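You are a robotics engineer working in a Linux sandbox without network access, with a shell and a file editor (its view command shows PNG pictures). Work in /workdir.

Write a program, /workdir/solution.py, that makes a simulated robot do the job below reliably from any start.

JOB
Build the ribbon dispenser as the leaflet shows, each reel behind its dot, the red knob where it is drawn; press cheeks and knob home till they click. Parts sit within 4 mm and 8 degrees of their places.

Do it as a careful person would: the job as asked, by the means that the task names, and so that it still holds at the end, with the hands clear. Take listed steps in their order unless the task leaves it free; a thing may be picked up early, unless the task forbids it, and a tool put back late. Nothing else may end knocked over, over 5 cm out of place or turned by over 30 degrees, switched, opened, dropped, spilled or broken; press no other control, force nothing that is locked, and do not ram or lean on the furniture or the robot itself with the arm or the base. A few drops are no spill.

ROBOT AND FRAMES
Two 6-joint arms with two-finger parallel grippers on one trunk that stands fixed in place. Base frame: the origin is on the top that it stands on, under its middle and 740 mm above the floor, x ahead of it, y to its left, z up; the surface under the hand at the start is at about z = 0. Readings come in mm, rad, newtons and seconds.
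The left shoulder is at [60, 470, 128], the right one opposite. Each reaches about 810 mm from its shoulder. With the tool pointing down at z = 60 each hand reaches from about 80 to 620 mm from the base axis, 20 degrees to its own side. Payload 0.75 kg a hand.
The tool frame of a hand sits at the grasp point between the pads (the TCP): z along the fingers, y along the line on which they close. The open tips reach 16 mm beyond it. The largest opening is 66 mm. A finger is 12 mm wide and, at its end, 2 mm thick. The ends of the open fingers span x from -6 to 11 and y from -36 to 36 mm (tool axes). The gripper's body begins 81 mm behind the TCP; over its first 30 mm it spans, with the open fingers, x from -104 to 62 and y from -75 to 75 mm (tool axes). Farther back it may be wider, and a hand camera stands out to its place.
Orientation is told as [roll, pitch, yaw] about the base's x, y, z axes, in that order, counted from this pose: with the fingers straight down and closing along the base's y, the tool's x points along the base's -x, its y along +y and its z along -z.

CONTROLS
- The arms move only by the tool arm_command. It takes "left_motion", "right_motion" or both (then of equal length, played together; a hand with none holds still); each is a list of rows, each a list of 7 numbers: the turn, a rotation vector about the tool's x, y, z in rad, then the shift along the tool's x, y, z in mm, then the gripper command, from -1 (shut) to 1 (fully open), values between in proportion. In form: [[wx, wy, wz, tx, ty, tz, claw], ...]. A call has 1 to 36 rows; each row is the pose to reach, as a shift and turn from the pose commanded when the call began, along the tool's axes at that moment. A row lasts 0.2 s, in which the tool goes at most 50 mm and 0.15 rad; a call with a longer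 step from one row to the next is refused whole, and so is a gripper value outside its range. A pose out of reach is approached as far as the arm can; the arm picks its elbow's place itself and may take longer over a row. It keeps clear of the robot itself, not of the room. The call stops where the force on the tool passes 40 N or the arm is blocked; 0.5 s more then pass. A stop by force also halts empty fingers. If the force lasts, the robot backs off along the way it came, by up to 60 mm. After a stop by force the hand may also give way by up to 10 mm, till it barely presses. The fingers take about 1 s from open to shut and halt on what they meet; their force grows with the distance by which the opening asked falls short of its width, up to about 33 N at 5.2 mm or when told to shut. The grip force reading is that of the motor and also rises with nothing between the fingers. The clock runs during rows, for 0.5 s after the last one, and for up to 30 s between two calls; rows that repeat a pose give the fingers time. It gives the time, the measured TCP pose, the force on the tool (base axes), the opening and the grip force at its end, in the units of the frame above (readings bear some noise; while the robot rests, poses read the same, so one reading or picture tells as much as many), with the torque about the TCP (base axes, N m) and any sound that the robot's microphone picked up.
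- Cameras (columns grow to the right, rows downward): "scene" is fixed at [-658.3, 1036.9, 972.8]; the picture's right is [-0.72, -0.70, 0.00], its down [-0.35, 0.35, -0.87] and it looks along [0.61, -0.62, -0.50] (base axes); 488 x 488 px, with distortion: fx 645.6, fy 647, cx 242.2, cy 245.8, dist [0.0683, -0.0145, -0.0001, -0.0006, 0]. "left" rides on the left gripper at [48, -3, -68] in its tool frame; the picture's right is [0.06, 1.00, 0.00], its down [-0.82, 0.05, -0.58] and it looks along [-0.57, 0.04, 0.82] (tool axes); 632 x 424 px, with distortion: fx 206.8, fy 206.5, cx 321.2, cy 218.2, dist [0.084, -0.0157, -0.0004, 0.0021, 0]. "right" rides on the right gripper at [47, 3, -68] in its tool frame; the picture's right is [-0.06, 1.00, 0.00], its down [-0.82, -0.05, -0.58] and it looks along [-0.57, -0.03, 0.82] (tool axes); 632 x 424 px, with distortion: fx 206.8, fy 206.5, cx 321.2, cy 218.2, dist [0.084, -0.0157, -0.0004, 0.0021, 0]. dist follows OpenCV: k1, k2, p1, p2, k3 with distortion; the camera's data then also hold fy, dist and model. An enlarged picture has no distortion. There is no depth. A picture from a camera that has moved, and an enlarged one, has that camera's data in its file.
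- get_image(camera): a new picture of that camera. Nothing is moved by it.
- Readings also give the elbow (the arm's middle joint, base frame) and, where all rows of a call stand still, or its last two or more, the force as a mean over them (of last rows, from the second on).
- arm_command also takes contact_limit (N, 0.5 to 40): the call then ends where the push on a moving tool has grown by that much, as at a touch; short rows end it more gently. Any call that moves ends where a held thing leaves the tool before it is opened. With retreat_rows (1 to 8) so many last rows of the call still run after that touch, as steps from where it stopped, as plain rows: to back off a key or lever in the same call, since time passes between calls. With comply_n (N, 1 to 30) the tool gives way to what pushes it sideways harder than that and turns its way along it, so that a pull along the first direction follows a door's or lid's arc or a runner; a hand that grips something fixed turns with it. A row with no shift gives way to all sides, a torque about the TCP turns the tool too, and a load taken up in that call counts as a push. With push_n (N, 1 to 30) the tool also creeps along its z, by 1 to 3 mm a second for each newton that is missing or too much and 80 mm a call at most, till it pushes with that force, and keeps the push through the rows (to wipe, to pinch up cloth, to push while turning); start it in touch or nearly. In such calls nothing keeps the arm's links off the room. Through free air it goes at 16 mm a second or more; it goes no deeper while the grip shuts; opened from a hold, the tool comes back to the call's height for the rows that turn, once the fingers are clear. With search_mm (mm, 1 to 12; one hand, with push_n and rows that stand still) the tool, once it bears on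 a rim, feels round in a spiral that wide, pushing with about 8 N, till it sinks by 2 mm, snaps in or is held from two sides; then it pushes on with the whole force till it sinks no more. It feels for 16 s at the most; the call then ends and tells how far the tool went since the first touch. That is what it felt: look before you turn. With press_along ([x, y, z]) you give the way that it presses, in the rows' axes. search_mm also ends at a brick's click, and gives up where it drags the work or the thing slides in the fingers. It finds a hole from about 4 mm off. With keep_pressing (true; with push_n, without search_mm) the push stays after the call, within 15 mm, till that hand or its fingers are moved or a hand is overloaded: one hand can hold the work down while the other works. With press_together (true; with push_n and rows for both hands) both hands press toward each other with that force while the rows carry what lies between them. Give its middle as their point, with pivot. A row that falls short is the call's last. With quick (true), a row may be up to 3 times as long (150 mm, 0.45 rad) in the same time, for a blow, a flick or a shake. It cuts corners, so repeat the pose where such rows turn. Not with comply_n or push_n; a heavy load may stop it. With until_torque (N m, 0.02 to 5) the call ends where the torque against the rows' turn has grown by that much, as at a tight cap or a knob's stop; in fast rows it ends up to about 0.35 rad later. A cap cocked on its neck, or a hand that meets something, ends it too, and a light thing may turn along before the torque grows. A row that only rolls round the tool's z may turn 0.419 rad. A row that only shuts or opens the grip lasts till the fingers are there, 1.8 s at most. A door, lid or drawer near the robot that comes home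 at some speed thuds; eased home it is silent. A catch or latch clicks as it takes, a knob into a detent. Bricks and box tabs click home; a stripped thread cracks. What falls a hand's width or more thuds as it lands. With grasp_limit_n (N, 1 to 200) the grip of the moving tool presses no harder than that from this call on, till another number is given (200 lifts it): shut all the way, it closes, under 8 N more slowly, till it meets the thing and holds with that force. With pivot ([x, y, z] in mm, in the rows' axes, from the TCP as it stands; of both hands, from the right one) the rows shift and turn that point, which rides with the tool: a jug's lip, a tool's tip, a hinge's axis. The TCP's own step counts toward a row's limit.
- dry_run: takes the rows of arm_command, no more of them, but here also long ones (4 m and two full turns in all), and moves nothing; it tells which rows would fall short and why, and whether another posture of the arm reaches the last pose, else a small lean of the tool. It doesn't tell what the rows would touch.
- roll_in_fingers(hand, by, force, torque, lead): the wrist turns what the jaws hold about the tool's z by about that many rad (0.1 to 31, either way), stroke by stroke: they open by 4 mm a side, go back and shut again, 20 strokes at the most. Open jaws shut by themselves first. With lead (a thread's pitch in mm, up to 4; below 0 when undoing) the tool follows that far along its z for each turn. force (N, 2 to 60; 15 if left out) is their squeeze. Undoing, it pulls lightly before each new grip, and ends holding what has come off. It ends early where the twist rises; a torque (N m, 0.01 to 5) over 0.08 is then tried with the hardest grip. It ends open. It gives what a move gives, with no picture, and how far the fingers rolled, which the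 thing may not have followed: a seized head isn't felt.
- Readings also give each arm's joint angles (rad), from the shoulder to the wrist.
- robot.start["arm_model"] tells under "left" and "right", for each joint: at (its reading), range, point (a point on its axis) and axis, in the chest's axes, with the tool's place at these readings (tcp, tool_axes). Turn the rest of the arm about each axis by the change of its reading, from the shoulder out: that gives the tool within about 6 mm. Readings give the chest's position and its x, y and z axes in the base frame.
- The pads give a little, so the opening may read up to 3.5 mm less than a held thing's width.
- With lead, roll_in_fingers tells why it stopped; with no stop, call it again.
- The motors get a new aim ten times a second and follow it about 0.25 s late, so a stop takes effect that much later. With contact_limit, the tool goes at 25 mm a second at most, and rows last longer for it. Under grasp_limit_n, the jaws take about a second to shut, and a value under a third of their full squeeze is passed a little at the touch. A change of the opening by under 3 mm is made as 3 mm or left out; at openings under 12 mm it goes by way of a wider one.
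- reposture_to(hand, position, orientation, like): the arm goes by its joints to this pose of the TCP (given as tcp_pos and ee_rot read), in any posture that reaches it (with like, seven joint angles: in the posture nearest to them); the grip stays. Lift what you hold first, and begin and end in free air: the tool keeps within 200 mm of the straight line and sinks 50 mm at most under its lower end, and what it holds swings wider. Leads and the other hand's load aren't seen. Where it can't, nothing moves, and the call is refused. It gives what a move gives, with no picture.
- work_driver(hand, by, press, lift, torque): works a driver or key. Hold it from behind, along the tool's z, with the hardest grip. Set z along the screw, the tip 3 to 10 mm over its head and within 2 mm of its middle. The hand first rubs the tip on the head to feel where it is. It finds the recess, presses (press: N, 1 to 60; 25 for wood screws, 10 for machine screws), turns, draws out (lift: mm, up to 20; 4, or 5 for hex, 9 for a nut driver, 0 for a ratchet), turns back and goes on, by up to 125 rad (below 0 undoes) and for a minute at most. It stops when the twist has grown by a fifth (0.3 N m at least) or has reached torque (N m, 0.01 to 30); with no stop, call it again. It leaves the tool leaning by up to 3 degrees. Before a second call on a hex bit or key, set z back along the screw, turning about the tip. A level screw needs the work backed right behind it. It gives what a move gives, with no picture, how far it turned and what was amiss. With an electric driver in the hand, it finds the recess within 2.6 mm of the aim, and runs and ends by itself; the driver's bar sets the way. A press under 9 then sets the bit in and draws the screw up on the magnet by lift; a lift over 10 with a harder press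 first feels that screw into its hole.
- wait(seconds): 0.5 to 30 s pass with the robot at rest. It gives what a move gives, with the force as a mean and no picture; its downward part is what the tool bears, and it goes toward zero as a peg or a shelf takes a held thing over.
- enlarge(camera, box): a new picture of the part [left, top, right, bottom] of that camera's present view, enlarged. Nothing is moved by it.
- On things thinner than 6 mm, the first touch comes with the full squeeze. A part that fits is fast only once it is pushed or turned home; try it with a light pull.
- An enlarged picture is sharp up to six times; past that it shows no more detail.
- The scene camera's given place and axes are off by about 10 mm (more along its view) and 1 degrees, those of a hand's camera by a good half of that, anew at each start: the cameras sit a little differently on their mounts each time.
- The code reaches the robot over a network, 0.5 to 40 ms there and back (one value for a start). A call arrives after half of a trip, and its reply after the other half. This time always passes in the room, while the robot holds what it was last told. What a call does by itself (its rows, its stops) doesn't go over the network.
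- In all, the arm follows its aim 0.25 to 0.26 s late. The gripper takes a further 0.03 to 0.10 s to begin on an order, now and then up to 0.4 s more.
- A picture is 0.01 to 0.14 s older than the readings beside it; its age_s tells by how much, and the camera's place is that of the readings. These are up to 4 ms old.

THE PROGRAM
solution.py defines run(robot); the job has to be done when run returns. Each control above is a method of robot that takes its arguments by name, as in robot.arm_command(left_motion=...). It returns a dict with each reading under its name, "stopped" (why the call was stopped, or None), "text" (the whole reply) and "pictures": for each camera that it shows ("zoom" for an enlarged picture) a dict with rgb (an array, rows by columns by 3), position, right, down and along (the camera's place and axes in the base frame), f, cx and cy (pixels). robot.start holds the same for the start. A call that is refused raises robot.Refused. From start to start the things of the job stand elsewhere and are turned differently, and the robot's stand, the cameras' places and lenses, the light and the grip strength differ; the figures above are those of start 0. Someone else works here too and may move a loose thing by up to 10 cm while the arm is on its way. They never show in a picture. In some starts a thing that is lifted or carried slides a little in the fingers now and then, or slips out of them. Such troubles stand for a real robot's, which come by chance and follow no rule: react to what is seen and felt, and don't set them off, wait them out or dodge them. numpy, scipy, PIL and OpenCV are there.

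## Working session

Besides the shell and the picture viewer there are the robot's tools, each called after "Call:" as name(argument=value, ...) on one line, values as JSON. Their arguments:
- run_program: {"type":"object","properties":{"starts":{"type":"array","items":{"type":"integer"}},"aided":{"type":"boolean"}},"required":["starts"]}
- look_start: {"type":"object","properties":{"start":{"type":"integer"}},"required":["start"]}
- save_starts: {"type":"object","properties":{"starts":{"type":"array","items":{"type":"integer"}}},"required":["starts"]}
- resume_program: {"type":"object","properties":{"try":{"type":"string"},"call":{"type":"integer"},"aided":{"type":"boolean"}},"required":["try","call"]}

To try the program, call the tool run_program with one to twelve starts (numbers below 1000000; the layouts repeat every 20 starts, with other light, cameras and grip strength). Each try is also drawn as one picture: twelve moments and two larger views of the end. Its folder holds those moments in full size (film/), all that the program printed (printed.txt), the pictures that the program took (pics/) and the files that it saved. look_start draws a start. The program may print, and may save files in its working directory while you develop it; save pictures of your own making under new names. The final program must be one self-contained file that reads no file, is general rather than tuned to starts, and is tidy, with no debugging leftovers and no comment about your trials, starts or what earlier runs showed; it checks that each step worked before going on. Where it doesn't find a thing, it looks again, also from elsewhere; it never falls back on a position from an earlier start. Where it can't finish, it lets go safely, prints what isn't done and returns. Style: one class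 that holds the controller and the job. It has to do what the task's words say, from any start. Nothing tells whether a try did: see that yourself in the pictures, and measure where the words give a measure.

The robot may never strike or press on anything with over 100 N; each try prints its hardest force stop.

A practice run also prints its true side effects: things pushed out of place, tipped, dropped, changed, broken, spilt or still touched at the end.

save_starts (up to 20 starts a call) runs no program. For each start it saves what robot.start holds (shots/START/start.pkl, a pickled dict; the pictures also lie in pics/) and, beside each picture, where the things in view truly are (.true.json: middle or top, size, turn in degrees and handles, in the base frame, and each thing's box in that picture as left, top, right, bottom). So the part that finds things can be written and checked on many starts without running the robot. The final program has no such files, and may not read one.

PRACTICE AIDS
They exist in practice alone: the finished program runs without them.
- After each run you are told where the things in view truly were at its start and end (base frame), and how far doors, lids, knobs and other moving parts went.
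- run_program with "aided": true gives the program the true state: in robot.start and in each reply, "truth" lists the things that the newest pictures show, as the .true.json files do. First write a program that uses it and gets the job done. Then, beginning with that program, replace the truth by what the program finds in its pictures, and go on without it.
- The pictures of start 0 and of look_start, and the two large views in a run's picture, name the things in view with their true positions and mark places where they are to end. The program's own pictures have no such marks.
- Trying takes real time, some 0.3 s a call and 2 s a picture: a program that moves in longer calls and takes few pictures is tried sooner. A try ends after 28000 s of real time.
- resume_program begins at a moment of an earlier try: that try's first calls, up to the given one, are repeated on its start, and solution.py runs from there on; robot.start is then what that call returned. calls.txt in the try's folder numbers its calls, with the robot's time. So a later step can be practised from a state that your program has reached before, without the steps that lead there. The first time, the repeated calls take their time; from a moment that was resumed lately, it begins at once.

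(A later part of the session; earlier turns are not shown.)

```bash
cd /workdir/dev && cat geom.py kin.py shapes.py grips.py
```

```text
from types import SimpleNamespace as Record

import cv2
import numpy as np
from scipy.spatial import ConvexHull
from scipy.spatial.transform import Rotation

EX, EY, EZ = np.eye(3)
DEG = np.pi / 180


# ---------------------------------------------------------------- rigid motions

def unit(v):
    v = np.asarray(v, float)
    return v / np.maximum(np.linalg.norm(v, axis=-1, keepdims=True), 1e-9)


def turn(vector):
    return Rotation.from_rotvec(np.asarray(vector, float)).as_matrix()


def turn_of(matrix):
    return Rotation.from_matrix(matrix[:3, :3]).as_rotvec()


def frame(place=(0, 0, 0), axes=None):
    T = np.eye(4)
    T[:3, 3] = place
    if axes is not None:
        T[:3, :3] = axes
    return T


def inv(T):
    return frame(-T[:3, :3].T @ T[:3, 3], T[:3, :3].T)


def apply(T, points):
    return np.asarray(points, float) @ T[:3, :3].T + T[:3, 3]


def nudged(T, twist):
    """T turned about its own origin by twist[:3] and shifted by twist[3:], in outer axes."""
    return frame(T[:3, 3] + twist[3:], turn(twist[:3]) @ T[:3, :3])


def shifted(T, shift):
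    return frame(T[:3, 3] + shift, T[:3, :3])


def twist_between(A, B):
    """The twist that nudges A onto B."""
    return np.r_[turn_of(B[:3, :3] @ A[:3, :3].T), B[:3, 3] - A[:3, 3]]


def flat(x, y, z, yaw):
    return frame((x, y, z), turn(EZ * yaw))


def heading(vector):
    return float(np.arctan2(vector[1], vector[0]))


def wrap(angle, period=2 * np.pi):
    return (angle + period / 2) % period - period / 2


def tool_axes(yaw=0.0, pitch=0.0, roll=0.0):
    return Rotation.from_euler('xyz', [roll, pitch, yaw]).as_matrix() @ np.diag([-1.0, 1, -1])


def axes_with_z(z, x_hint=EZ):
    z = unit(z)
    y = np.cross(z, x_hint)
    y = unit(y if np.linalg.norm(y) > 0.05 else np.cross(z, EX + 0.3 * EY))
    return np.column_stack([np.cross(y, z), y, z])
from geom import *
#<<
# ---------------------------------------------------------------- arm kinematics

JOINTS = [0, 1, 3, 4, 5, 6]
ERROR_SD = np.r_[np.array([1, 1, 1, 3, 3, 3]) * DEG, [0.3 * DEG] * 3, [1.5] * 3, [0.5 * DEG] * 3, [1.0] * 3]


def arm_chain(model, chest):
    u, _, v = np.linalg.svd(np.array(model['tool_axes']).T)
    limits = np.array(model['range'])[JOINTS] + [0.08, -0.08]
    limits[0, 1], limits[2, 0], limits[4, 1] = 1.32, 0.45, 1.85
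    return Record(axes=unit(np.array(model['axis'])[JOINTS]) @ chest[:3, :3].T, limits=limits,
                  points=apply(chest, np.array(model['point'])[JOINTS]),
                  at=np.array(model['at'])[JOINTS], tool=chest @ frame(model['tcp'], u @ v))


def corrected(chain, errors):
    """The chain with its joint offsets, the twist of its foot and the twist of its tool applied."""
    foot, tool = nudged(np.eye(4), errors[6:12]), nudged(np.eye(4), errors[12:])
    return Record(axes=chain.axes @ foot[:3, :3].T, points=apply(foot, chain.points), limits=chain.limits,
                  at=chain.at - errors[:6], tool=foot @ chain.tool @ tool)


def forward(chain, q):
    """The tool's pose at joint angles q, and its twist for a turn of each joint."""
    T, axes, points = np.eye(4), [], []
    turns = Rotation.from_rotvec(chain.axes * (q - chain.at)[:, None]).as_matrix()
    for R, axis, point in zip(turns, chain.axes, chain.points):
        axes.append(T[:3, :3] @ axis)
        points.append(apply(T, point))
        T = T @ frame(point - R @ point, R)
    T = T @ chain.tool
    return T, np.hstack([axes, np.cross(axes, T[:3, 3] - np.array(points))]).T


def joints_for(chain, T, q, bounded=True):
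    """The joint angles nearest to q for a tool pose, and by how far (mm) they miss it."""
    scale = np.array([200.0, 200, 200, 1, 1, 1])
    for _ in range(20):
        here, J = forward(chain, q)
        miss, J = twist_between(here, T) * scale, J * scale[:, None]
        step = np.linalg.solve(J.T @ J + 25 * np.eye(6), J.T @ miss)
        step *= min(1.0, 0.5 / max(np.abs(step).max(), 1e-9))
        before, q = q, np.clip(q + step, *chain.limits.T) if bounded else q + step
        if np.abs(q - before).max() < 5e-5:
            break
    return q, float(np.linalg.norm(miss))


def posture_for(chain, T):
    """The elbow-up joint angles for a tool pose, and by how far (mm) they miss it."""
    outward = T[:3, 3] - 200 * T[:3, 2] - chain.points[0]
    swing = wrap(heading(outward) - heading(chain.points[4] - chain.points[0])) * chain.axes[0, 2]
    q = np.array([chain.at[0] + swing, 0.3, 1.5, 0.0, 1.2, 0.0])
    here = forward(chain, q)[0]
    local = inv(here) @ T
    q[5] = -np.arctan2(local[1, 0] - local[0, 1], local[0, 0] + local[1, 1])
    q[5] *= -np.sign(chain.axes[5] @ chain.tool[:3, 2])
    return joints_for(chain, T, q)


def carried(lever):
    """The matrix that takes a twist about one point to the same twist about a point at lever from it."""
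    return np.block([[np.eye(3), np.zeros((3, 3))], [np.cross(np.eye(3), lever).T, np.eye(3)]])


def calibrate(arms, sightings, rests):
    """Fits the arms' errors, and the places where the base rested flat, to all sightings of it."""
    used = sorted({s.rest for s in sightings})
    n = 18 * len(arms)
    for _ in range(4):
        H = np.diag(np.r_[np.tile(ERROR_SD ** -2, len(arms)), np.full(3 * len(used), 1e-9)])
        g = -np.r_[np.concatenate([arm.errors / ERROR_SD ** 2 for arm in arms]), np.zeros(3 * len(used))]
        for s in sightings:
            hand, joints = forward(s.arm.true, s.q)
            seen = hand @ s.relative
            i, k = 18 * [arm is s.arm for arm in arms].index(True), n + 3 * used.index(s.rest)
            moves = np.hstack([joints, carried(hand[:3, 3]), np.kron(np.eye(2), hand[:3, :3])])
            J = np.zeros((6, len(g)))
            J[:, i:i + 18] = carried(seen[:3, 3] - hand[:3, 3]) @ moves
            J[2:5, k:k + 3] = -np.eye(3)
            miss = twist_between(seen, rests[s.rest])
            s.misfit = miss @ s.weight @ miss
            weight = s.weight / (1 + s.misfit / 60) if s.tried else s.weight
            s.tried = True
            H += J.T @ weight @ J
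            g += J.T @ weight @ miss
        step = np.linalg.solve(H, g)
        for i, arm in enumerate(arms):
            arm.errors = arm.errors + step[18 * i:18 * i + 18]
            arm.true = corrected(arm.chain, arm.errors)
        for k, rest in enumerate(used):
            rests[rest] = nudged(rests[rest], np.r_[0, 0, step[n + 3 * k:n + 3 * k + 3], 0])
from fit import *
#<<
# ---------------------------------------------------------------- the parts
# The base's frame lies in the middle of its underside, x towards the knob's end, the dots at -y.

COLOURS = ('pink', 'yellow', 'teal', 'purple')
DECK, RAIL_TOP, MIDLINE, SLOT_X, SLOT_FLOOR = 20.2, 28.0, 3.5, 102.0, 8.0
POCKET_X = (-63.0, -21.0, 21.0, 63.0)
DOTS = np.array([(x, -36.3, DECK) for x in POCKET_X])
HOLE_HEIGHT, REEL_RADIUS, ROD_LENGTH, HEAD_LENGTH, KNOB_LENGTH = 40.0, 28.0, 228.0, 20.0, 21.0


def base_shape():
    edges = [rectangle(-120, 120, -48.5, 48.5, DECK, (-1, -1, 0), gap=4),
             rectangle(-120, 120, -48.5, 48.5, 7.7, DARKER, 0.5, 6)]
    edges += [line((x, y, 8), (x, y, DECK - 1), (x / 120, y / 48.5, 0), weight=0.5) for x in (-120, 120) for y in (-48.5, 48.5)]
    solids = [block(-120, 120, -48.5, 48.5, 0, DECK)]
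    for side in (-1, 1):
        edges.append(rectangle(side * SLOT_X - 5.4, side * SLOT_X + 5.4, -21.8, 28.8, DECK, LIGHTER, gap=2.6))
        y0, y1 = sorted((MIDLINE + side * 20.6, MIDLINE + side * 26.9))
        edges.append(rectangle(-77.9, 77.9, y0, y1, RAIL_TOP, weight=0.4, gap=4.4))
        solids.append(block(-77.9, 77.9, y0, y1, 20, RAIL_TOP))
    for dot, step in zip(DOTS, [(-0.5, -1, 0), (-1, 0, -1), (0, 1, 1), (0, 0, 1)]):
        edges.append(arc(dot, 7.5, 20, step, 1.5))
        for side in (-1, 1):
            x0, x1 = sorted((dot[0] + side * 12.3, dot[0] + side * 15.1))
            edges += [line((x0, -13.5, RAIL_TOP), (x0, 20.5, RAIL_TOP), -EX, DARKER, 0.3, 4.4),
                      line((x1, -13.5, RAIL_TOP), (x1, 20.5, RAIL_TOP), EX, DARKER, 0.3, 4.4)]
            solids.append(block(x0, x1, -17, 24, 20, RAIL_TOP))
    return shape(edges, solids)


def cheek_shape():
    """Upright on its foot, its faces across x."""
    a = np.linspace(0, np.pi, 17)
    rim = [(25, 0)] + list(zip(25 * np.cos(a), 39.5 + 22.1 * np.sin(a))) + [(-25, 0), (25, 0)]
    edges = []
    for x in (-5.0, 5.0):
        edges.append(arc(np.array([x, 0, 39.7]), 5.9, 18, u=EY, v=EZ))
        edges += [line((x, *p), (x, *q), (x / 5, q[1] - p[1], p[0] - q[0]), gap=2.4) for p, q in zip(rim, rim[1:])]
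    edges += [line((-5, y, 0), (5, y, 0), -EZ, gap=1.2) for y in (-25, 25)]
    return shape(edges, [solid([(x, *p) for x in (-5, 5) for p in rim], 0.15)],
                 [barrel((-5, 0, 39.5), 10 * EX, 25 * EY, 22.1 * EZ, gap=1.2)])


def reel_shape():
    """About its middle, its axis along z."""
    edges = [arc(EZ * side * z, r, n) for side in (-1, 1) for z, r, n in ((11, 28, 48), (9.35, 28, 48), (11, 8.6, 18))]
    solids = [drum((-11, 25.5), (11, 25.5)), drum((-11, 28), (-9.35, 28)), drum((11, 28), (9.35, 28))]
    return shape(edges, solids, [round_wall(-8, 8, 25.5)])


def knob_shape():
    """Its mouth at the origin, its closed end towards z."""
    edges = [arc(0 * EZ, 12, 28), arc(16.5 * EZ, 12, 28), arc(KNOB_LENGTH * EZ, 9, 24)]
    return shape(edges, [drum((0, 12), (16.5, 12), (KNOB_LENGTH, 9))], [round_wall(1, 15, 12)])


def rod_shape():
    """The shoulder of its head at the origin, its tip towards z."""
    edges = [arc(0 * EZ, 11, 28), arc((2 - HEAD_LENGTH) * EZ, 11, 28), arc(-HEAD_LENGTH * EZ, 9, 24),
             arc(ROD_LENGTH * EZ, 2.5, 10), arc((ROD_LENGTH - 4) * EZ, 5, 12)]
    solids = [drum((0, 11), (2 - HEAD_LENGTH, 11), (-HEAD_LENGTH, 9)),
              drum((0, 5), (ROD_LENGTH - 4, 5), (ROD_LENGTH, 2.5))]
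    return shape(edges, solids, [round_wall(-16, -1, 11), round_wall(2, ROD_LENGTH - 5, 5, 0.5)])


def finger_shapes():
    """One finger in tool axes, its pad at y = 0: its outline, and the room that it hides."""
    back, front, outer = np.array([-1.2, 0, 16]), np.array([8.7, 0, 16]), np.array([8.7, 1.5, 16])
    edges = [line(back, front, EZ, LIGHTER, 2, 1.1), line(back, (-14.2, 3.5, -20.8), -EX, LIGHTER, 1, 1.5),
             line(outer, (14.4, 13.3, -11.6), EX + EY, LIGHTER, 1, 1.1)]
    wedge = [(x, y, 17) for x in (-2, 9.7) for y in (-0.3, 2.5)]
    wedge += [(-28, 4, -60), (26, 0, -60), (-28, 35, -60), (26, 37, -60)]
    knuckle = [(x, y, z) for x in (0, 28) for y in (1, 26) for z in (-36, -70)]
    return shape(edges, []), shape(edges, [solid(wedge, 0), solid(knuckle, 0)])


BASE, CHEEK, REEL, KNOB, ROD = base_shape(), cheek_shape(), reel_shape(), knob_shape(), rod_shape()
FINGER_OUTLINE, FINGER = finger_shapes()
HOLDER = Record(solids=[block(5, 11, -25, 25, 0, 11), block(-11, -5, -25, 25, 0, 11)])


def fingers(form, width, hand):
    return [body(form, np.diag([1.0, side, 1, 1]) @ frame((0, width / 2, 0)), parent=hand) for side in (1, -1)]
from find import *
#<<
# ---------------------------------------------------------------- ways to hold the parts

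PAD_X = 3.0


def grip(point, closing, approach, width, cost=0.0, depth=16.0):
    """A hold, in the part's frame, with the fingertips so deep past a point."""
    axes = np.column_stack([np.cross(closing, approach), closing, approach])
    return Record(T=frame(point - axes @ [PAD_X, 0, 16 - depth], axes), width=width, cost=cost)


def slant(straight, aside, degrees):
    return straight * np.cos(degrees * DEG) + aside * np.sin(degrees * DEG)


def grips(form):
    if form is CHEEK:
        return ([grip(33 * EZ, EY, slant(-EZ, EX, p), 50, 1.5 * (p < 0), 12) for p in (-12, 0, 12, 25, 40)]
                + [grip(38 * EZ, EX, slant(-EZ, EY, p), 10, 3) for p in range(-40, 41, 20)]
                + [grip(31 * EZ, EY, slant(-EZ, EX, p), 50, 2, 0) for p in (35, 45, 55)]
                + [grip(25 * EZ, EY, slant(-EZ, EX, p), 50, 2, 3) for p in (-90, 90)])
    if form is REEL:
        return ([grip(19 * EX, EZ, -EX, 22)]
                + [grip(6 * EZ, EY, slant(-EZ, EX, p), 56, 2, 12) for p in (-55, -45, -35, 0, 35, 45, 55)])
    if form is ROD:
        return [grip(-HEAD_LENGTH / 2 * EZ, -EY, slant(-EX, EZ, p), 22, abs(p - 20) / 20 + (depth < 12), depth)
                for p in (10, 20, 30) for depth in (12, 7)]
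    return [grip(12 * EZ, EY, slant(-EZ, EX, p), 24, 0, 5) for p in (-90, -65, -45, -35, -15, 0, 15, 35, 45, 65, 90)]


def base_grips(loaded):
    """Holds of the base: across its rails, or, while its pockets are empty, across a pair of their walls."""
    spots = [(x, EY, EX, 53.8) for x in (0, -42, 42)] + [(x, EX, EY, 17.4) for x in (0, -42, 42) if not loaded]
    return [grip(np.array([x, MIDLINE, DECK + 1.5 + abs(p) / 12]), side * closing, slant(-EZ, aside, p), width,
                 abs(x) / 12 + abs(p) / 12 + (width < 50), 0)
            for x, closing, aside, width in spots for side in (-1, 1) for p in ((0,) if loaded else (0, -22, 22))]


def likenesses(form):
    """The turns that leave a part looking as it did."""
    spins = [frame(axes=turn(EZ * a * DEG)) for a in range(0, 360, 180 if form is CHEEK else 10)]
    return spins + [S @ frame(axes=turn(EX * np.pi)) for S in spins] * (form is REEL)


def finger_points(opening):
    """Points on the outside of both fingers, in tool axes."""
    points = []
    for back in (0, 6, 12, 20, 28, 38, 50, 64, 80):
        for x in np.linspace(-1.5 - 0.35 * back, 9 + 0.21 * back, 3):
            points += [(x, side * (opening / 2 + y), 16 - back) for side in (-1, 1) for y in (0, 2 + 0.42 * back)]
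    return np.array(points)


def clearance(points, things):
    """How far the nearest of some points is from the things."""
    least = np.inf
    for thing in things:
        local = apply(inv(world(thing)), points)
        for planes in thing.form.solids:
            least = min(least, (local @ planes[:, :3].T + planes[:, 3]).max(axis=1).min())
    return least
```

```bash
cd /workdir/dev && cat fit.py find.py
```

```text
from geom import *
#<<
# ---------------------------------------------------------------- shapes
# A shape is a set of edge samples (place, tangent, outward side, expected colour step outward in
# Lab, weight), of round barrels whose outline depends on the view, and of convex
# solids that hide what lies behind them.

ANY_STEP = (0.0, 0.0, 0.0)
DARKER, LIGHTER = (-1.0, 0.0, 0.0), (1.0, 0.0, 0.0)


def samples(points, tangent, outward, step=ANY_STEP, weight=1.0):
    points = np.atleast_2d(points)
    columns = [np.broadcast_to(np.asarray(c, float), points.shape) for c in (tangent, outward, step)]
    return np.hstack([points, *columns, np.full((len(points), 1), weight)])


def line(a, b, outward, step=ANY_STEP, weight=1.0, gap=3.0):
    a, b = np.array(a, float), np.array(b, float)
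    n = max(2, int(np.linalg.norm(b - a) / gap))
    t = (np.arange(n)[:, None] + 0.7) / (n + 0.4)
    return samples(a + t * (b - a), unit(b - a), outward, step, weight)


def rectangle(x0, x1, y0, y1, z, step=ANY_STEP, weight=1.0, gap=3.0):
    return np.vstack([line((x0, y0, z), (x1, y0, z), -EY, step, weight, gap),
                      line((x0, y1, z), (x1, y1, z), EY, step, weight, gap),
                      line((x0, y0, z), (x0, y1, z), -EX, step, weight, gap),
                      line((x1, y0, z), (x1, y1, z), EX, step, weight, gap)])


def arc(centre, radius, n, step=ANY_STEP, weight=1.0, u=EX, v=EY, span=2 * np.pi):
    a = (np.arange(n)[:, None] + 0.5) * span / n
    outward = np.cos(a) * u + np.sin(a) * v
    return samples(centre + radius * outward, np.cos(a) * v - np.sin(a) * u, outward, step, weight)


def solid(points, shrink=0.3):
    planes = np.unique(np.round(ConvexHull(points).equations, 5), axis=0)
    return planes + [0, 0, 0, shrink]


def block(x0, x1, y0, y1, z0, z1):
    return solid([(x, y, z) for x in (x0, x1) for y in (y0, y1) for z in (z0, z1)])


def drum(*profile):
    a = np.arange(16) * np.pi / 8
    return solid([(r * np.cos(t), r * np.sin(t), z) for z, r in profile for t in a])


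def barrel(start, axis, u, v, weight=1.0, gap=2.0):
    """A round wall from a point along an axis, with the half-axes u and v."""
    return frame(start, np.column_stack([u, v, axis])), weight, gap


def round_wall(z0, z1, radius, weight=1.0):
    return barrel(z0 * EZ, (z1 - z0) * EZ, radius * EX, radius * EY, weight)


def shape(edges, solids, barrels=()):
    edges = np.vstack(edges)
    return Record(edges=edges, solids=list(solids), barrels=list(barrels),
                  middle=(edges[:, :3].min(0) + edges[:, :3].max(0)) / 2)


def outline(form, eye):
    """All edge samples of a shape as seen from a point given in its own frame."""
    parts = [form.edges]
    for M, weight, gap in form.barrels:
        seen_from = apply(np.linalg.inv(M), eye)
        far = np.hypot(*seen_from[:2])
        for side in (-1, 1) if far > 1.2 else ():
            a = heading(seen_from) + side * np.arccos(1 / far)
            out = np.array([np.cos(a), np.sin(a), 0])
            parts.append(line(apply(M, out), apply(M, out + EZ), unit(M[:3, :3] @ out), ANY_STEP, weight, gap))
    return np.vstack(parts)


def body(form, T, turn_sd=0.0, shift_sd=0.0, parent=None):
    """A shape at pose T (in its parent's frame), free to move by so much about and along the
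    parent's axes."""
    sd = np.r_[np.broadcast_to(turn_sd, 3), np.broadcast_to(shift_sd, 3)].astype(float)
    return Record(form=form, T=T.copy(), prior=T.copy(), sd=sd, parent=parent, cov=np.diag(sd ** 2))


def world(thing):
    return thing.T if thing.parent is None else world(thing.parent) @ thing.T


def hidden(points, eye, things):
    """Which points lie behind a solid of one of the things."""
    out = np.zeros(len(points), bool)
    for thing in things:
        back = inv(world(thing))
        p, e = apply(back, points), apply(back, eye)
        for planes in thing.form.solids:
            start = p @ planes[:, :3].T + planes[:, 3]
            end = planes[:, :3] @ e + planes[:, 3]
            t = start / np.where(np.abs(start - end) < 1e-9, 1e-9, start - end)
            enter = np.where(start > 0, np.where(end > 0, 2.0, t), 0.0).max(axis=1)
            leave = np.where((start <= 0) & (end > 0), t, 1.0).min(axis=1)
            out |= enter < leave
    return out


# ---------------------------------------------------------------- pictures

def camera_pose(picture):
    u, _, v = np.linalg.svd(np.column_stack([picture['right'], picture['down'], picture['along']]))
    return frame(picture['position'], u @ v)


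def make_view(picture, camera):
    rgb = np.ascontiguousarray(picture['rgb'])
    lab = cv2.cvtColor(cv2.GaussianBlur(rgb.astype(np.float32) / 255, (0, 0), 0.8), cv2.COLOR_RGB2Lab)
    return Record(rgb=rgb, lab=lab, slopes={}, camera=camera, size=np.array(rgb.shape[1::-1]),
                  f=np.array([picture['f'], picture.get('fy', picture['f'])]),
                  centre=np.array([picture['cx'], picture['cy']]) - 0.5,
                  dist=np.array(picture.get('dist', np.zeros(5)), float))


def distort(xy, dist):
    x, y = xy[..., 0], xy[..., 1]
    r2 = np.minimum(x * x + y * y, 4.0)
    k = 1 + r2 * (dist[0] + r2 * (dist[1] + r2 * dist[4]))
    return np.stack([x * k + 2 * dist[2] * x * y + dist[3] * (r2 + 2 * x * x),
                     y * k + 2 * dist[3] * x * y + dist[2] * (r2 + 2 * y * y)], -1)


def project(view, points):
    p = apply(inv(world(view.camera)), points)
    uv = distort(p[..., :2] / np.maximum(p[..., 2:], 1e-3), view.dist) * view.f + view.centre
    return np.where(p[..., 2:] > 5, uv, -1e4)


def rays(view, pixels):
    seen = (np.asarray(pixels, float) - view.centre) / view.f
    xy = seen.copy()
    for _ in range(12):
        xy += 0.8 * (seen - distort(xy, view.dist))
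    return unit(np.concatenate([xy, np.ones_like(xy[..., :1])], -1)) @ world(view.camera)[:3, :3].T


def eye_of(view):
    return world(view.camera)[:3, 3]


def at_height(view, pixels, z):
    d, eye = rays(view, pixels), eye_of(view)
    return eye + d * (z - eye[2]) / np.minimum(d[..., 2:], -1e-3)


def inside(view, uv, margin=3):
    return np.all((uv >= margin) & (uv <= view.size - 1 - margin), axis=-1)


def colours_at(image, uv):
    uv = np.asarray(uv, np.float32)
    grid = uv.reshape(len(uv), -1, 2)
    out = cv2.remap(image, grid[..., 0], grid[..., 1], cv2.INTER_LINEAR, borderMode=cv2.BORDER_REPLICATE)
    return out.reshape(*uv.shape[:-1], -1)


# ---------------------------------------------------------------- fitting shapes to pictures

def visible_edges(view, thing, others):
    T, eye = world(thing), eye_of(view)
    rows = outline(thing.form, apply(inv(T), eye))
    points = apply(T, rows[:, :3])
    uv = project(view, points)
    along = project(view, points + 0.2 * rows[:, 3:6] @ T[:3, :3].T) - uv
    scale = view.f[0] / np.linalg.norm(points - eye, axis=1)
    keep = inside(view, uv, 4) & (np.linalg.norm(along, axis=1) > 0.03 * scale)
    keep[keep] = ~hidden(points[keep], eye, [thing] + [o for o in others if o is not thing])
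    rows, points, uv, along = rows[keep], points[keep], uv[keep], unit(along[keep])
    normal = along[:, ::-1] * [1, -1]
    outward = project(view, points + 0.2 * rows[:, 6:9] @ T[:3, :3].T) - uv
    normal *= np.where(np.sum(normal * outward, 1) < 0, -1, 1)[:, None]
    return Record(view=view, thing=thing, local=rows[:, :3], uv=uv, along=along, normal=normal,
                  step=rows[:, 9:12], weight=rows[:, 12], scale=scale[keep])


def edge_strength(edges, reach):
    """The colour step across each edge sample at every whole pixel within reach."""
    k = np.arange(-reach - 2, reach + 3)
    spread = np.clip(edges.scale * 0.6, 1.0, 3.0)[:, None, None, None]
    uv = (edges.uv[:, None, None] + k[None, :, None, None] * edges.normal[:, None, None]
          + spread * np.array([-1, 0, 1])[None, None, :, None] * edges.along[:, None, None])
    profile = colours_at(edges.view.lab, uv).mean(axis=2)
    change = (profile[:, 2:] - profile[:, :-2]) / 2
    strength = np.linalg.norm(change, axis=2)
    agrees = np.einsum('nkc,nc->nk', change, edges.step) >= 0
    return strength * agrees * inside(edges.view, uv[:, 1:-1, 1], 1)


def find_candidates(edges, reach, count=5):
    """Adds the strongest colour steps near each sample: how far outward they lie, and how clear."""
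    s = edge_strength(edges, reach)
    a, b, c = s[:, :-2], s[:, 1:-1], s[:, 2:]
    peak = np.where((b > a) & (b >= c) & (b > 0.5), b, 0.0)
    offset = np.arange(-reach, reach + 1) + np.clip((c - a) / np.maximum(2 * (2 * b - a - c), 1e-6), -0.5, 0.5)
    best = np.argsort(-peak, axis=1)[:, :count]
    edges.offset = np.take_along_axis(offset, best, 1)
    peak = np.take_along_axis(peak, best, 1)
    edges.clear = peak ** 2 / (peak ** 2 + 2.5 ** 2)


def lineage(thing):
    return [] if thing is None else [thing] + lineage(thing.parent)


def misfit(edges, blur):
    """Each sample's distance to the steps near it (pixels), and how much that counts."""
    points = apply(world(edges.thing), edges.local)
    moved = np.sum((project(edges.view, points) - edges.uv) * edges.normal, 1)
    gap = edges.offset - moved[:, None]
    sd = np.hypot(blur * edges.scale, 0.6)
    belief = edges.clear * np.exp(-0.5 * (gap / sd[:, None]) ** 2)
    total = belief.sum(1)
    return points, (belief * gap).sum(1) / np.maximum(total, 1e-9), total / (total + 0.15), sd


def improve(groups, free, blur):
    """One Gauss-Newton step on the poses of all free bodies."""
    index = {id(thing): 6 * i for i, thing in enumerate(free)}
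    sd = np.maximum(np.concatenate([thing.sd for thing in free]), 1e-6)
    H = np.diag(1 / sd ** 2)
    g = np.concatenate([twist_between(thing.T, thing.prior) for thing in free]) / sd ** 2
    for edges in groups:
        points, gap, trust, spread = misfit(edges, blur)
        here = project(edges.view, points)
        slope = np.stack([np.sum((project(edges.view, points + 0.05 * e) - here) * edges.normal, 1)
                          for e in np.eye(3)], 1) / 0.05
        J = np.zeros((len(points), len(g)))
        for sign, chain in ((1, lineage(edges.thing)), (-1, lineage(edges.view.camera))):
            for thing in chain:
                if id(thing) in index:
                    axes = np.eye(3) if thing.parent is None else world(thing.parent)[:3, :3]
                    lever = np.cross(points - world(thing)[:3, 3], slope)
                    J[:, index[id(thing)]:index[id(thing)] + 6] += sign * np.hstack([lever @ axes, slope @ axes])
        w = edges.weight * trust / (2 * spread) ** 2
        H += J.T @ (J * w[:, None])
        g += J.T @ (w * gap)
    cov = np.linalg.inv(H * np.outer(sd, sd)) * np.outer(sd, sd)
    step = cov @ g
    for thing in free:
        i = index[id(thing)]
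        thing.T = nudged(thing.T, step[i:i + 6])
        thing.cov = cov[i:i + 6, i:i + 6]


def fit(views, things, others=(), blurs=(3.0, 1.5, 0.7, 0.35)):
    """Moves the free bodies (things, cameras and their parents) till the shapes' edges lie on the
    pictures' edges. blurs are the misfits (mm) to allow for, stage by stage. Each thing gets
    'seen', its number of visible samples, and 'match', the share of them that found an edge."""
    chains = [b for t in list(things) + [v.camera for v in views] for b in lineage(t)]
    free = list({id(b): b for b in chains if b.sd.any()}.values())
    groups = []
    for blur in blurs:
        groups = [visible_edges(view, thing, list(things) + list(others)) for view in views for thing in things]
        groups = [edges for edges in groups if len(edges.uv)]
        for edges in groups:
            find_candidates(edges, int(np.clip(3 * blur * edges.scale.max() + 3, 4, 60)), 8 if blur > 2 else 4)
        for _ in range(5 if free else 0):
            improve(groups, free, blur)
    for thing in things:
        trust = [misfit(edges, blurs[-1])[2] for edges in groups if edges.thing is thing]
        trust = np.concatenate(trust) if trust else np.zeros(0)
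        thing.seen, thing.match = len(trust), float(np.mean(trust > 0.5)) if len(trust) else 0.0
    return groups


def edge_scores(view, edges, placed, soft):
    """How well each set of placed sample points (sets, samples, 3) lies on the picture's edges,
    blurred by about soft pixels."""
    soft = 1.4 ** round(np.log(soft) / np.log(1.4))
    if soft not in view.slopes:
        lab = cv2.GaussianBlur(view.lab, (0, 0), soft)
        view.slopes[soft] = [cv2.Sobel(lab, cv2.CV_32F, *d, scale=np.hypot(soft, 1.0) / 8) for d in ((1, 0), (0, 1))]
    uv = project(view, placed)
    gx, gy = (colours_at(slope, uv) for slope in view.slopes[soft])
    normal, tangent = edges.normal.astype(np.float32), edges.along.astype(np.float32)
    across = gx * normal[:, :1] + gy * normal[:, 1:]
    along = gx * tangent[:, :1] + gy * tangent[:, 1:]
    strength = np.sqrt(np.einsum('tnc,tnc->tn', across, across)) - np.sqrt(np.einsum('tnc,tnc->tn', along, along))
    strength = np.maximum(strength, 0) * (np.einsum('tnc,nc->tn', across, edges.step) >= 0) * inside(view, uv, 1)
    return strength / (strength + 3.0) @ edges.weight


def grid(*spans):
    """All twists on a grid; a span is (reach, step) or None, for the three turns and three shifts."""
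    ticks = [np.arange(-round(s[0] / s[1]), round(s[0] / s[1]) + 1) * s[1] if s else [0.0] for s in spans]
    return np.stack(np.meshgrid(*ticks, indexing='ij'), -1).reshape(-1, 6)


def search(view, things, mover, twists, others=(), blur=1.5):
    """Tries twists of one body (the thing, or else the camera), leaves it at the best and returns
    how well the edges lie then, from 0 to 1."""
    axes = np.eye(3) if mover.parent is None else world(mover.parent)[:3, :3]
    turns = Rotation.from_rotvec(twists[:, :3] @ axes.T).as_matrix()
    shifts, origin = twists[:, 3:] @ axes.T, world(mover)[:3, 3]
    total, count = np.zeros(len(twists)), 25.0
    for thing in things:
        edges = visible_edges(view, thing, list(things) + list(others))
        if not len(edges.uv):
            continue
        thin = max(1, len(edges.uv) // 100)
        for name in ('local', 'normal', 'along', 'step', 'weight'):
            setattr(edges, name, getattr(edges, name)[::thin])
        points = apply(world(thing), edges.local) - origin
        if mover is view.camera:
            placed = (points - shifts[:, None]) @ turns
        else:
            placed = points @ turns.transpose(0, 2, 1) + shifts[:, None]
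        total += thin * edge_scores(view, edges, placed + origin, max(0.8, blur * np.median(edges.scale) / 2))
        count += thin * edges.weight.sum()
    total *= 1 - 0.04 * np.linalg.norm(twists / np.maximum(np.abs(twists).max(0), 1e-9), axis=1)
    mover.T = nudged(mover.T, twists[np.argmax(total)])
    return total.max() / count
from shapes import *
from kin import *
#<<
# ---------------------------------------------------------------- finding things by colour

LEAFLET_X = 520.0                                         # the work area ends here, ahead of the robot

# Hue from, hue to (degrees), least chroma, least and most lightness.
TINTS = {'pink': (332, 385, 14, 40, 100), 'yellow': (70, 112, 36, 45, 100), 'teal': (175, 245, 8, 22, 100),
         'purple': (280, 332, 15, 12, 100), 'red': (5, 41, 36, 12, 75), 'beech': (64, 100, 14, 38, 100),
         'brown': (30, 66, 10, 5, 68)}


def tinted(lab, name):
    low, high, chroma, dark, light = TINTS[name]
    hue = (np.degrees(np.arctan2(lab[..., 2], lab[..., 1])) - low) % 360
    return ((hue < high - low) & (np.hypot(lab[..., 1], lab[..., 2]) > chroma)
            & (lab[..., 0] > dark) & (lab[..., 0] <= light))


def patches(view, mask, z, least, most):
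    """The middles, at height z, of the mask's patches that show between least and most mm^2."""
    count, _, stats, middles = cv2.connectedComponentsWithStats(mask.astype(np.uint8))
    places = at_height(view, middles[1:], z)
    reach = (places - eye_of(view)) @ world(view.camera)[:3, 2]
    area = stats[1:, cv2.CC_STAT_AREA] * (reach / view.f[0]) ** 2
    keep = (area > least) & (area < most) & (stats[1:, cv2.CC_STAT_AREA] > 5) & (np.hypot(*places[:, :2].T) < 750)
    return places[keep][np.argsort(-area[keep])]


def base_guesses(view):
    """Poses of the base that put its dots on coloured spots of the picture, the best first."""
    spots = [patches(view, tinted(view.lab, name), DECK, 35, 450) for name in COLOURS]
    guesses = []
    for i, j in ((0, 3), (0, 2), (1, 3), (0, 1), (1, 2), (2, 3)):
        for a in spots[i]:
            for b in spots[j]:
                pitch = (b - a) / (j - i)
                if not 31 < np.linalg.norm(pitch) < 54:
                    continue
                hits = sum(np.any(np.linalg.norm(spots[k] - a - (k - i) * pitch, axis=1) < 7) for k in range(4))
                T = flat(0, 0, 0, heading(pitch))
                T = shifted(T, (a + b) / 2 - apply(T, (DOTS[i] + DOTS[j]) / 2))
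                middle, eye = (a + b) / 2, eye_of(view)
                T = shifted(T, (middle - eye) * (42 / np.linalg.norm(pitch) - 1))
                if all(np.linalg.norm(T[:3, 3] - other[:3, 3]) > 25 for _, other in guesses):
                    guesses.append((hits, T))
    return [T for _, T in sorted(guesses, key=lambda guess: -guess[0])]


def fit_base(view, guess, others, slack):
    """The base near a guess, where the camera may be turned by slack (rad) from where it is thought."""
    best = None
    leans = (0.0,) if slack < 2 * DEG else (0.0, -slack, slack)
    for lean in leans:
        base = body(BASE, guess, slack + np.array([0, 0, 3 * DEG]), (15, 15, 1 + 250 * slack))
        base.T = guess @ frame(DOTS[0]) @ frame(axes=turn(EX * lean)) @ frame(-DOTS[0])
        fit([view], [base], others, (4, 2.5, 1.5, 0.7, 0.35))
        if best is None or base.match > best.match:
            best = base
        if best.match > 0.85:
            break
    return best


def track_base(view, guess, others):
    """The base near where it was, for a camera whose place is well known."""
    base = body(BASE, guess, np.array([0.6, 0.6, 3]) * DEG, (6, 6, 2))
    search(view, [base], base, grid(None, None, (3 * DEG, 0.75 * DEG), (9, 1), (9, 1), None), others, 1.0)
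    fit([view], [base], others, (1.2, 0.7, 0.35))
    return base


def silhouette(view, thing):
    """Which pixels a thing covers."""
    uv = project(view, apply(world(thing), thing.form.edges[:, :3]))
    mask = np.zeros(view.lab.shape[:2], np.uint8)
    cv2.fillConvexPoly(mask, cv2.convexHull(np.clip(uv, -2000, 2000).round().astype(np.int32)), 1)
    return mask > 0


def tint_share(view, thing, tint, others):
    """The share of the thing's visible middle that has its tint."""
    points = thing.form.edges[:, :3]
    core = thing.form.middle + (points - thing.form.middle) * (0.8 if thing.form is not ROD else [0.5, 0.5, 0.95])
    if thing.form is ROD:
        core = np.vstack([core, np.linspace(0, ROD_LENGTH - 5, 60)[:, None] * EZ])
    core = apply(world(thing), core)
    uv = project(view, core)
    keep = inside(view, uv) & ~hidden(core, eye_of(view), others)
    return float(tinted(colours_at(view.lab, uv[keep]), tint).mean()) if keep.sum() > 8 else 0.0


def stances(form):
    """The ways in which a part may rest on a level top: its pose at the origin, and the turns to try."""
    lying, half = turn(EY * 90 * DEG), np.arange(0, 180, 15) * DEG
    whole = np.r_[half, half + np.pi]
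    if form is CHEEK:
        return [(frame(), half), (frame((-30, 0, 5), lying), whole)]
    if form is REEL:
        return [(frame(REEL_RADIUS * EZ, lying), half), (frame(11 * EZ), [0.0])]
    if form is ROD:
        return [(frame(11 * EZ, turn(EY * 91.5 * DEG)), whole)]
    return [(frame(), [0.0]), (frame((-KNOB_LENGTH / 2, 0, 12), lying), whole[::2]),
            (frame(KNOB_LENGTH * EZ, turn(EX * np.pi)), [0.0]), (frame(5 * EZ, turn(EY * 25 * DEG)), whole[::2])]


def hulls(mask, least):
    """The convex hulls of a mask's patches of more than so many pixels."""
    out = np.zeros(mask.shape, np.uint8)
    for contour in cv2.findContours(mask.astype(np.uint8), cv2.RETR_EXTERNAL, cv2.CHAIN_APPROX_SIMPLE)[0]:
        if cv2.contourArea(contour) > least:
            cv2.fillConvexPoly(out, cv2.convexHull(contour), 1)
    return out > 0


def opened(mask, size):
    size = int(size) | 1
    return cv2.morphologyEx(mask.astype(np.uint8), cv2.MORPH_OPEN, np.ones((size, size), np.uint8)) > 0


def seeds(view, part, known):
    """Places in front of the leaflet where a part may be, by its colour, leaving out things that are known."""
    light, per_mm = view.lab[..., 0], view.f[0] / eye_of(view)[2]
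    coarse = np.stack(np.meshgrid(*[np.arange(4, n, 8) for n in view.size]), -1)
    near = cv2.resize(at_height(view, coarse, 0)[..., 0].clip(-1e3, 1e3), view.lab.shape[1::-1]) < LEAFLET_X
    mask = tinted(view.lab, part.tint)
    for thing in known:
        mask &= ~silhouette(view, thing)
    masks, wood = [mask], tinted(view.lab, 'beech') & near
    if part.form is CHEEK and mask.any():
        grounds = [hulls(opened(m, 5 * per_mm), (70 * per_mm) ** 2) for m in (wood, near & (view.lab[..., 1] < -6))]
        masks = [mask & ground for ground in grounds] + [mask & (light < np.median(light[mask]) - 8)]
    elif part.tint == 'yellow' and wood.any():
        tone = np.hypot(view.lab[..., 1], view.lab[..., 2]) + np.degrees(np.arctan2(view.lab[..., 2], view.lab[..., 1]))
        masks = [mask & (tone > np.median(tone[wood]) + more) for more in (30, 18, 8)] + [mask]
    least, most = (120, 1300) if part.form is KNOB else (150, 6000)
    height = 36 if part.form is REEL else part.form.middle[2] + 6
    places = []
    for mask in masks:
        for place in patches(view, opened(mask, 4 * per_mm), height, least, most):
            if place[0] < LEAFLET_X and all(np.linalg.norm(place - other) > 20 for other in places):
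                places.append(place)
    return places


def refine(views, part, T, others, turn_sd=3 * DEG, shift_sd=4.0, blurs=(2, 1.2, 0.7, 0.35), parent=None):
    """Fits a part near a pose. Its 'merit' tells how well the edges agree, from 0 to 1; its 'likeness'
    counts the colour too."""
    thing = body(part.form, T, turn_sd, shift_sd, parent)
    if part.form is CHEEK and parent is None and T[2, 2] > 0.9:
        others = others + [body(HOLDER, np.eye(4), parent=thing)]
    fit(views, [thing], others, blurs)
    thing.merit = thing.match * thing.seen / (thing.seen + 4)
    thing.likeness = thing.merit * min(1.0, 0.3 + 1.4 * tint_share(views[0], thing, part.tint, others))
    return thing


def locate(view, part, seed, others, reach=20.0):
    """The best fit of a part, resting in any way, near the line of sight through a point."""
    tries, pixel = [], project(view, seed)
    shifts = grid(None, None, None, (reach, 2), (reach, 2), None)
    for stance, yaws in stances(part.form):
        for top in (0.0, 8.0):
            middle = apply(stance, part.form.middle)
            x, y, _ = at_height(view, pixel, top + middle[2])
            for yaw in yaws:
                thing = body(part.form, flat(x, y, top, yaw) @ frame(-middle * [1, 1, 0]) @ stance)
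                tries.append((search(view, [thing], thing, shifts, others, 2.5), thing.T))
    tries.sort(key=lambda t: -t[0])
    fits = [refine([view], part, T, others, np.array([3, 3, 8]) * DEG, (6, 6, 3)) for _, T in tries[:6]]
    return max(fits, key=lambda thing: thing.likeness)


def locate_rod(view, part, others, sweep):
    """Fits of the rod on or along a long patch of light wood, turned from it by up to sweep."""
    mask = opened(tinted(view.lab, 'beech'), 3).astype(np.uint8)
    tries = []
    for contour in cv2.findContours(mask, cv2.RETR_EXTERNAL, cv2.CHAIN_APPROX_SIMPLE)[0]:
        rim = at_height(view, contour[:, 0], 8.0)[:, :2]
        (x, y), sides, angle = cv2.minAreaRect(rim.astype(np.float32))
        if not 150 < max(sides) < 450 or np.hypot(x, y) > 700:
            continue
        along = (angle + 90 * (sides[1] > sides[0])) * DEG
        for yaw in along + np.arange(-sweep, sweep + 0.01, 10 * DEG):
            for end in (0, np.pi):
                for z, dip in ((27.0, 0.0), (8.0, 1.5 * DEG), (16.0, 1.5 * DEG)):
                    pivot = body(None, flat(x, y, z, yaw + end))
                    seat = frame(axes=turn(EY * (90 * DEG + dip))) @ frame(-ROD.middle)
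                    thing = body(ROD, seat, parent=body(None, np.eye(4), parent=pivot))
                    across = min(min(sides) / 2 + 6, 75)
                    twists = grid(None, None, (4.5 * DEG, 1.5 * DEG), (30, 5), (across, 2.5), None)
                    tries.append((search(view, [thing], thing.parent, twists, others, 3.0), world(thing)))
    fits = []
    for _, T in sorted(tries, key=lambda t: -t[0])[:6]:
        thing = body(ROD, np.eye(4), parent=body(None, T))
        search(view, [thing], thing, grid(None, None, None, (2, 1), (2, 1), (45, 1.5)), others)
        fits.append(refine([view], part, world(thing), others, 1.5 * DEG, 3.0))
    return sorted(fits, key=lambda thing: -thing.likeness)
```

```bash
cd /workdir/dev && cat devtail.py e5.py e9.py mk.sh show.sh sheet.py ed.py; nproc; ls ../runs | tail -20
```

```text
#<<
import pickle as _pk, time as _time, os as _os, sys as _sys, copy as _copy, traceback as _tb
np.set_printoptions(precision=2,suppress=True,linewidth=220)
_OUT=open('out.txt','w'); _N=[0,0]; _TRUTH=[None]; _J=[None]
def log(*a): print(f'[{_N[0]}]',*a,file=_OUT,flush=True)
def tw(A,B): return twist_between(A,B)*[57.3,57.3,57.3,1,1,1]
def ps(T): return f'({T[0,3]:.1f},{T[1,3]:.1f},{T[2,3]:.1f}) z{np.round(T[:3,2],3)} yaw {heading(T[:3,0])/DEG:.1f}'
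class _Rob:
    def __init__(s,r): s.r=r; s.start=r.start; s.Refused=r.Refused
    def __getattr__(s,n):
        f=getattr(s.r,n)
        def g(**k):
            _N[0]+=1
            if _N[0]>750: raise RuntimeError('too long')
            rep=f(**k)
            if rep.get('truth'): _TRUTH[0]=rep['truth']
            ex=[l for l in rep['text'].split('\n') if l.strip() and 'joints allow' not in l and not l.startswith(('time_s','left_','right_','chest','stops so far'))]
            if n not in('enlarge','get_image') and (ex or rep['stopped']): log('   >>',n,{a:b for a,b in k.items() if 'motion' not in a},rep['stopped'],' | '.join(ex)[:500])
            return rep
        return g
_fit=fit
def _draw(view,groups,blur):
    im=view.rgb.copy()
    for e in groups:
        if e.view is not view: continue
        pts,gap,tr,sd=misfit(e,blur); uv=project(view,pts)
        for (u,v),t in zip(uv,tr): cv2.circle(im,(int(u*8),int(v*8)),8,(0,255,255) if t>.5 else (255,0,255),-1,cv2.LINE_AA,3)
    return im
def _name(f):
    for n in('BASE','CHEEK','REEL','KNOB','ROD','FINGER_OUTLINE','BOARD'):
        if globals().get(n) is f: return n
    return '?'
def fit(views,things,others=(),blurs=(3.0,1.5,0.7,0.35)):
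    g=_fit(views,things,others,blurs); _N[1]+=1
    s=' '.join(f'{_name(t.form)} {t.match:.2f}/{t.seen}' for t in things); who=_sys._getframe(1).f_code.co_name
    if len(blurs)>1 or blurs[0]<1:
        im=np.hstack([_draw(v,g,blurs[-1]) for v in views]); cv2.putText(im,f'{_N[0]} {who} {s}',(4,14),0,.45,(0,255,255),1)
        cv2.imwrite(f'f{_N[0]:04d}_{_N[1]:04d}.jpg',im[...,::-1]); log('   fit',_N[1],who,s)
    return g
_look=Dispenser.look
def _lk(self,arm,*a,**k):
    v=_look(self,arm,*a,**k)
    _pk.dump(dict(rgb=v.rgb,f=v.f,centre=v.centre,dist=v.dist,hand=v.hand.T,lens=arm.lens,width=arm.width,arm=arm.name,q=v.q,truth=_TRUTH[0],base=self.base,held=[(a.held.part.name,self.hand(a)@a.held.T) for a in self.arms if a.held],placed=[p.name for p in self.parts if p.placed],who=_sys._getframe(1).f_code.co_name),open(f'v{_N[0]:04d}.pkl','wb'))
    return v
Dispenser.look=_lk
def _trace(name,show=None):
    f=getattr(Dispenser,name)
    def g(self,*a,**k):
        lab=' '.join(getattr(x,'name','') for x in a if isinstance(x,Record))
        if show is None: log('>',name,lab)
        try: r=f(self,*a,**k)
        except Setback as e: log('  !!',name,lab,e); raise
        if show: log('<',name,lab,show(self,r,*a))
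        return r
    setattr(Dispenser,name,g)
def truth(name): return [t for t in (_TRUTH[0] or []) if name in t['name']]
_trace('sight_base',lambda s,r,arm,*a:f'{r} '+(ps(s.base)+f' rest {len(s.rests)} misfit {s.sightings[-1].misfit:.1f} off {arm.errors[:6]/DEG}' if r else ''))
_trace('locate_lens',lambda s,r,arm:f'{r} {tw(arm.mount,arm.lens)}')
_trace('settle',lambda s,r,arm,T,*a:f'{r:.2f} {tw(T,s.hand(arm))}')
_trace('open_to',lambda s,r,arm,*a:f'{a} -> {arm.width} grip {s.reply[arm.name+"_grip_force"]}')
for _n in('shift_base','carry_base','find_base','learn_arm'): _trace(_n)

_play=Dispenser.play; _PL=open('play.pkl','wb')
def _pl(self,*courses,**k):
    pre=[(a.q.copy(),a.bias.copy(),a.opening) for a,_ in courses]
    r=_play(self,*courses,**k)
    for (a,c),p in zip(courses,pre):
        _pk.dump(dict(n=_N[0],arm=a.name,q0=p[0],bias=p[1],course=np.array(c),q=a.q.copy(),goal=getattr(a,'goal',None),force=a.force,moment=np.array(self.reply[a.name+'_moment']),Jn=forward(a.chain,a.q)[1],stopped=self.reply['stopped'],k=k,hand=self.hand(a),J=forward(a.true,a.q)[1],held=bool(a.held),who=_sys._getframe(2).f_code.co_name),_PL); _PL.flush()
    return r
Dispenser.play=_pl

_SH={n:globals()[n] for n in('BASE','CHEEK','REEL','KNOB','ROD','FINGER','FINGER_OUTLINE','HOLDER')}
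class _P(_pk.Pickler):
    def persistent_id(s,o):
        for n,f in _SH.items():
            if o is f: return n
class _U(_pk.Unpickler):
    def persistent_load(s,n): return _SH[n]
_ns=Dispenser.next_step
def _next(self):
    _P(open(f'state{_N[0]:04d}.pk','wb')).dump({k:v for k,v in vars(self).items() if k!='robot'}); log('STATE',[p.name for p in self.parts if not p.done][:1])
    return _ns(self)
Dispenser.next_step=_next
def resumed(robot,path):
    j=Dispenser.__new__(Dispenser); j.__dict__.update(_U(open(path,'rb')).load()); j.robot=_Rob(robot); _N[0]=int(path[-7:-3]); return j
#<<
for _n in('take','fetch','survey','spot','fit_cheek','fit_reel','fit_rod','fit_knob','let_go','bring','set_down','route','recover','put_aside'): _trace(_n)
_trace('resight',lambda s,r,arm,p:ps(p.T))
def run(robot):
    j=Dispenser(_Rob(robot))
    try: j.build()
    except Exception: log(_tb.format_exc()); print('FAILED')
#<<
_trace('resight',lambda s,r,arm,p:ps(p.T))
_grips=grips
def exp(j):
    global grips
    rng=np.random.default_rng(int(abs(j.robot.start['left_tcp_pos'][0])*1000))
    face=rng.random()<0.6
    grips=lambda form:[g for g in _grips(form) if form is not CHEEK or (g.width==10)==face]
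    j.get_ready(); j.choose_station()
    if j.off_station()>20: j.shift_base()
    for arm in j.arms:
        if j.views_of_base(arm)<6: j.learn_arm(arm)
    j.survey(j.cheeks)
    part=j.cheeks[int(rng.random()<.5)]
    plan=j.route(part); log('plan',face,part.name,plan.final,plan.arm.name,ps(plan.start.T@plan.hold.T),ps(plan.end.T@plan.hold.T))
    j.take(part,plan)
    for k in range(12):
        arm,seat=j.fetch(part,50*EZ); mode=(k+int(face))%3; h0=arm.held.T.copy()
        g=j.give(arm,EZ); side=g*[1,1,0]/g[2]; share=(0,.5,1)[mode]
        off=-(1-share)*j.give(arm,6.5*EZ)*[1,1,0]
        j.bring(arm,shifted(seat,(DECK-SLOT_FLOOR+2)*EZ+j.base[:3,:3].T@off))
        j.base_touched(); t0=j.reply['time_s']; p0=j.hand(arm)[:3,3]; c=j.clicks; b0=j.base.copy()
        j.play(j.still(arm,3),push_n=8,press_along=j.along(arm,-unit(EZ+share*side)),search_mm=3)
        bears=bool(j.reply['stopped']); dt=j.reply['time_s']-t0; p1=j.hand(arm)[:3,3]
        j.check_held(arm); j.sight_base(arm)
        log('TRIAL','face' if face else 'edge',arm.name,'mode',mode,bears,round(dt,1),'miss',tw(seat,j.held_at(arm)),'hinge',round(tw(h0,arm.held.T)[1],1),'off',off[:2],'went',p1-p0,'base',tw(b0,j.base)[2:5],'SNAP'*(j.clicks>c))
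        if j.clicks>c: break
        j.retreat(arm,40*EZ); j.check_held(arm)
        if abs(tw(inv(arm.held.hold.T),arm.held.T)[1])>20: log('TOO TILTED'); break
def run(robot):
    j=Dispenser(_Rob(robot))
    try: exp(j)
    except Exception: log(_tb.format_exc()); print('FAILED')
#!/bin/bash
# mk.sh [statefile] : dev build
cd /workdir/dev
if [ -n "$1" ]; then sed "s#j=Dispenser(_Rob(robot))#j=resumed(robot,'/workdir/runs/$1')#" e5.py > e5r.py; python3 build.py geom kin fit shapes find grips ctl job devtail e5r $2
else python3 build.py geom kin fit shapes find grips ctl job devtail e5; fi
python3 -m pyflakes ../solution.py 2>/dev/null | grep -v 'imported but\|redefinition' | head; python3 -c "import ast;ast.parse(open('../solution.py').read())"
#!/bin/bash
# show.sh rundir [from-pattern]
awk "/${2:-> fit_cheek}/{f=1} f" /workdir/runs/$1/out.txt | grep -v '  fit ' | grep -v '^\[[0-9]*\] > ' | grep -v '< open_to' | sed 's/ rest .*//; s/stopped in row/SIR/g; s/\(held [a-z ]* 0\...\)[0-9]*\( \[[^]]*\]\).*/\1\2/; s/  */ /g' | cut -c1-${3:-200}
import sys,glob
from mont import mont
from PIL import Image
d='/workdir/runs/'+sys.argv[1]; ims=[]
for n in sys.argv[2].split(','):
    if n[0]=='v':
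        import pickle; ims.append(Image.fromarray(pickle.load(open(f'{d}/v{int(n[1:]):04d}.pkl','rb'))['rgb']))
    else: ims.append(Image.open(sorted(glob.glob(f'{d}/f{int(n):04d}_*.jpg'))[-1]).crop((0,0,632,424)))
mont(ims,'/workdir/pics/m.png',int(sys.argv[3]) if len(sys.argv)>3 else 3,float(sys.argv[4]) if len(sys.argv)>4 else 1)
def sub(f,a,b,n=1):
    s=open(f).read(); assert s.count(a)>=1,(f,a); open(f,'w').write(s.replace(a,b) if n==0 else s.replace(a,b,n))
def method(f,name,new):
    import re
    s=open(f).read()
    m=re.search(r'^    def %s\(.*?(?=^    def |^    # ----|\Z)'%name,s,re.S|re.M); assert m,name
    open(f,'w').write(s[:m.start()]+(new.strip('\n')+'\n\n' if new.strip() else '')+s[m.end():])
def func(f,name,new):
    import re
    s=open(f).read()
    m=re.search(r'^def %s\(.*?(?=^\S|\Z)'%name,s,re.S|re.M); assert m,name
    open(f,'w').write(s[:m.start()]+(new.strip('\n')+'\n\n\n' if new.strip() else '')+s[m.end():])
2
020_start10
020_start13
021_start10
021_start11
021_start12
021_start13
021_start2
021_start6
021_start7
021_start9
022_start11
022_start12
022_start13
022_start2
022_start22
022_start26
022_start31
022_start32
022_start33
022_start6
```

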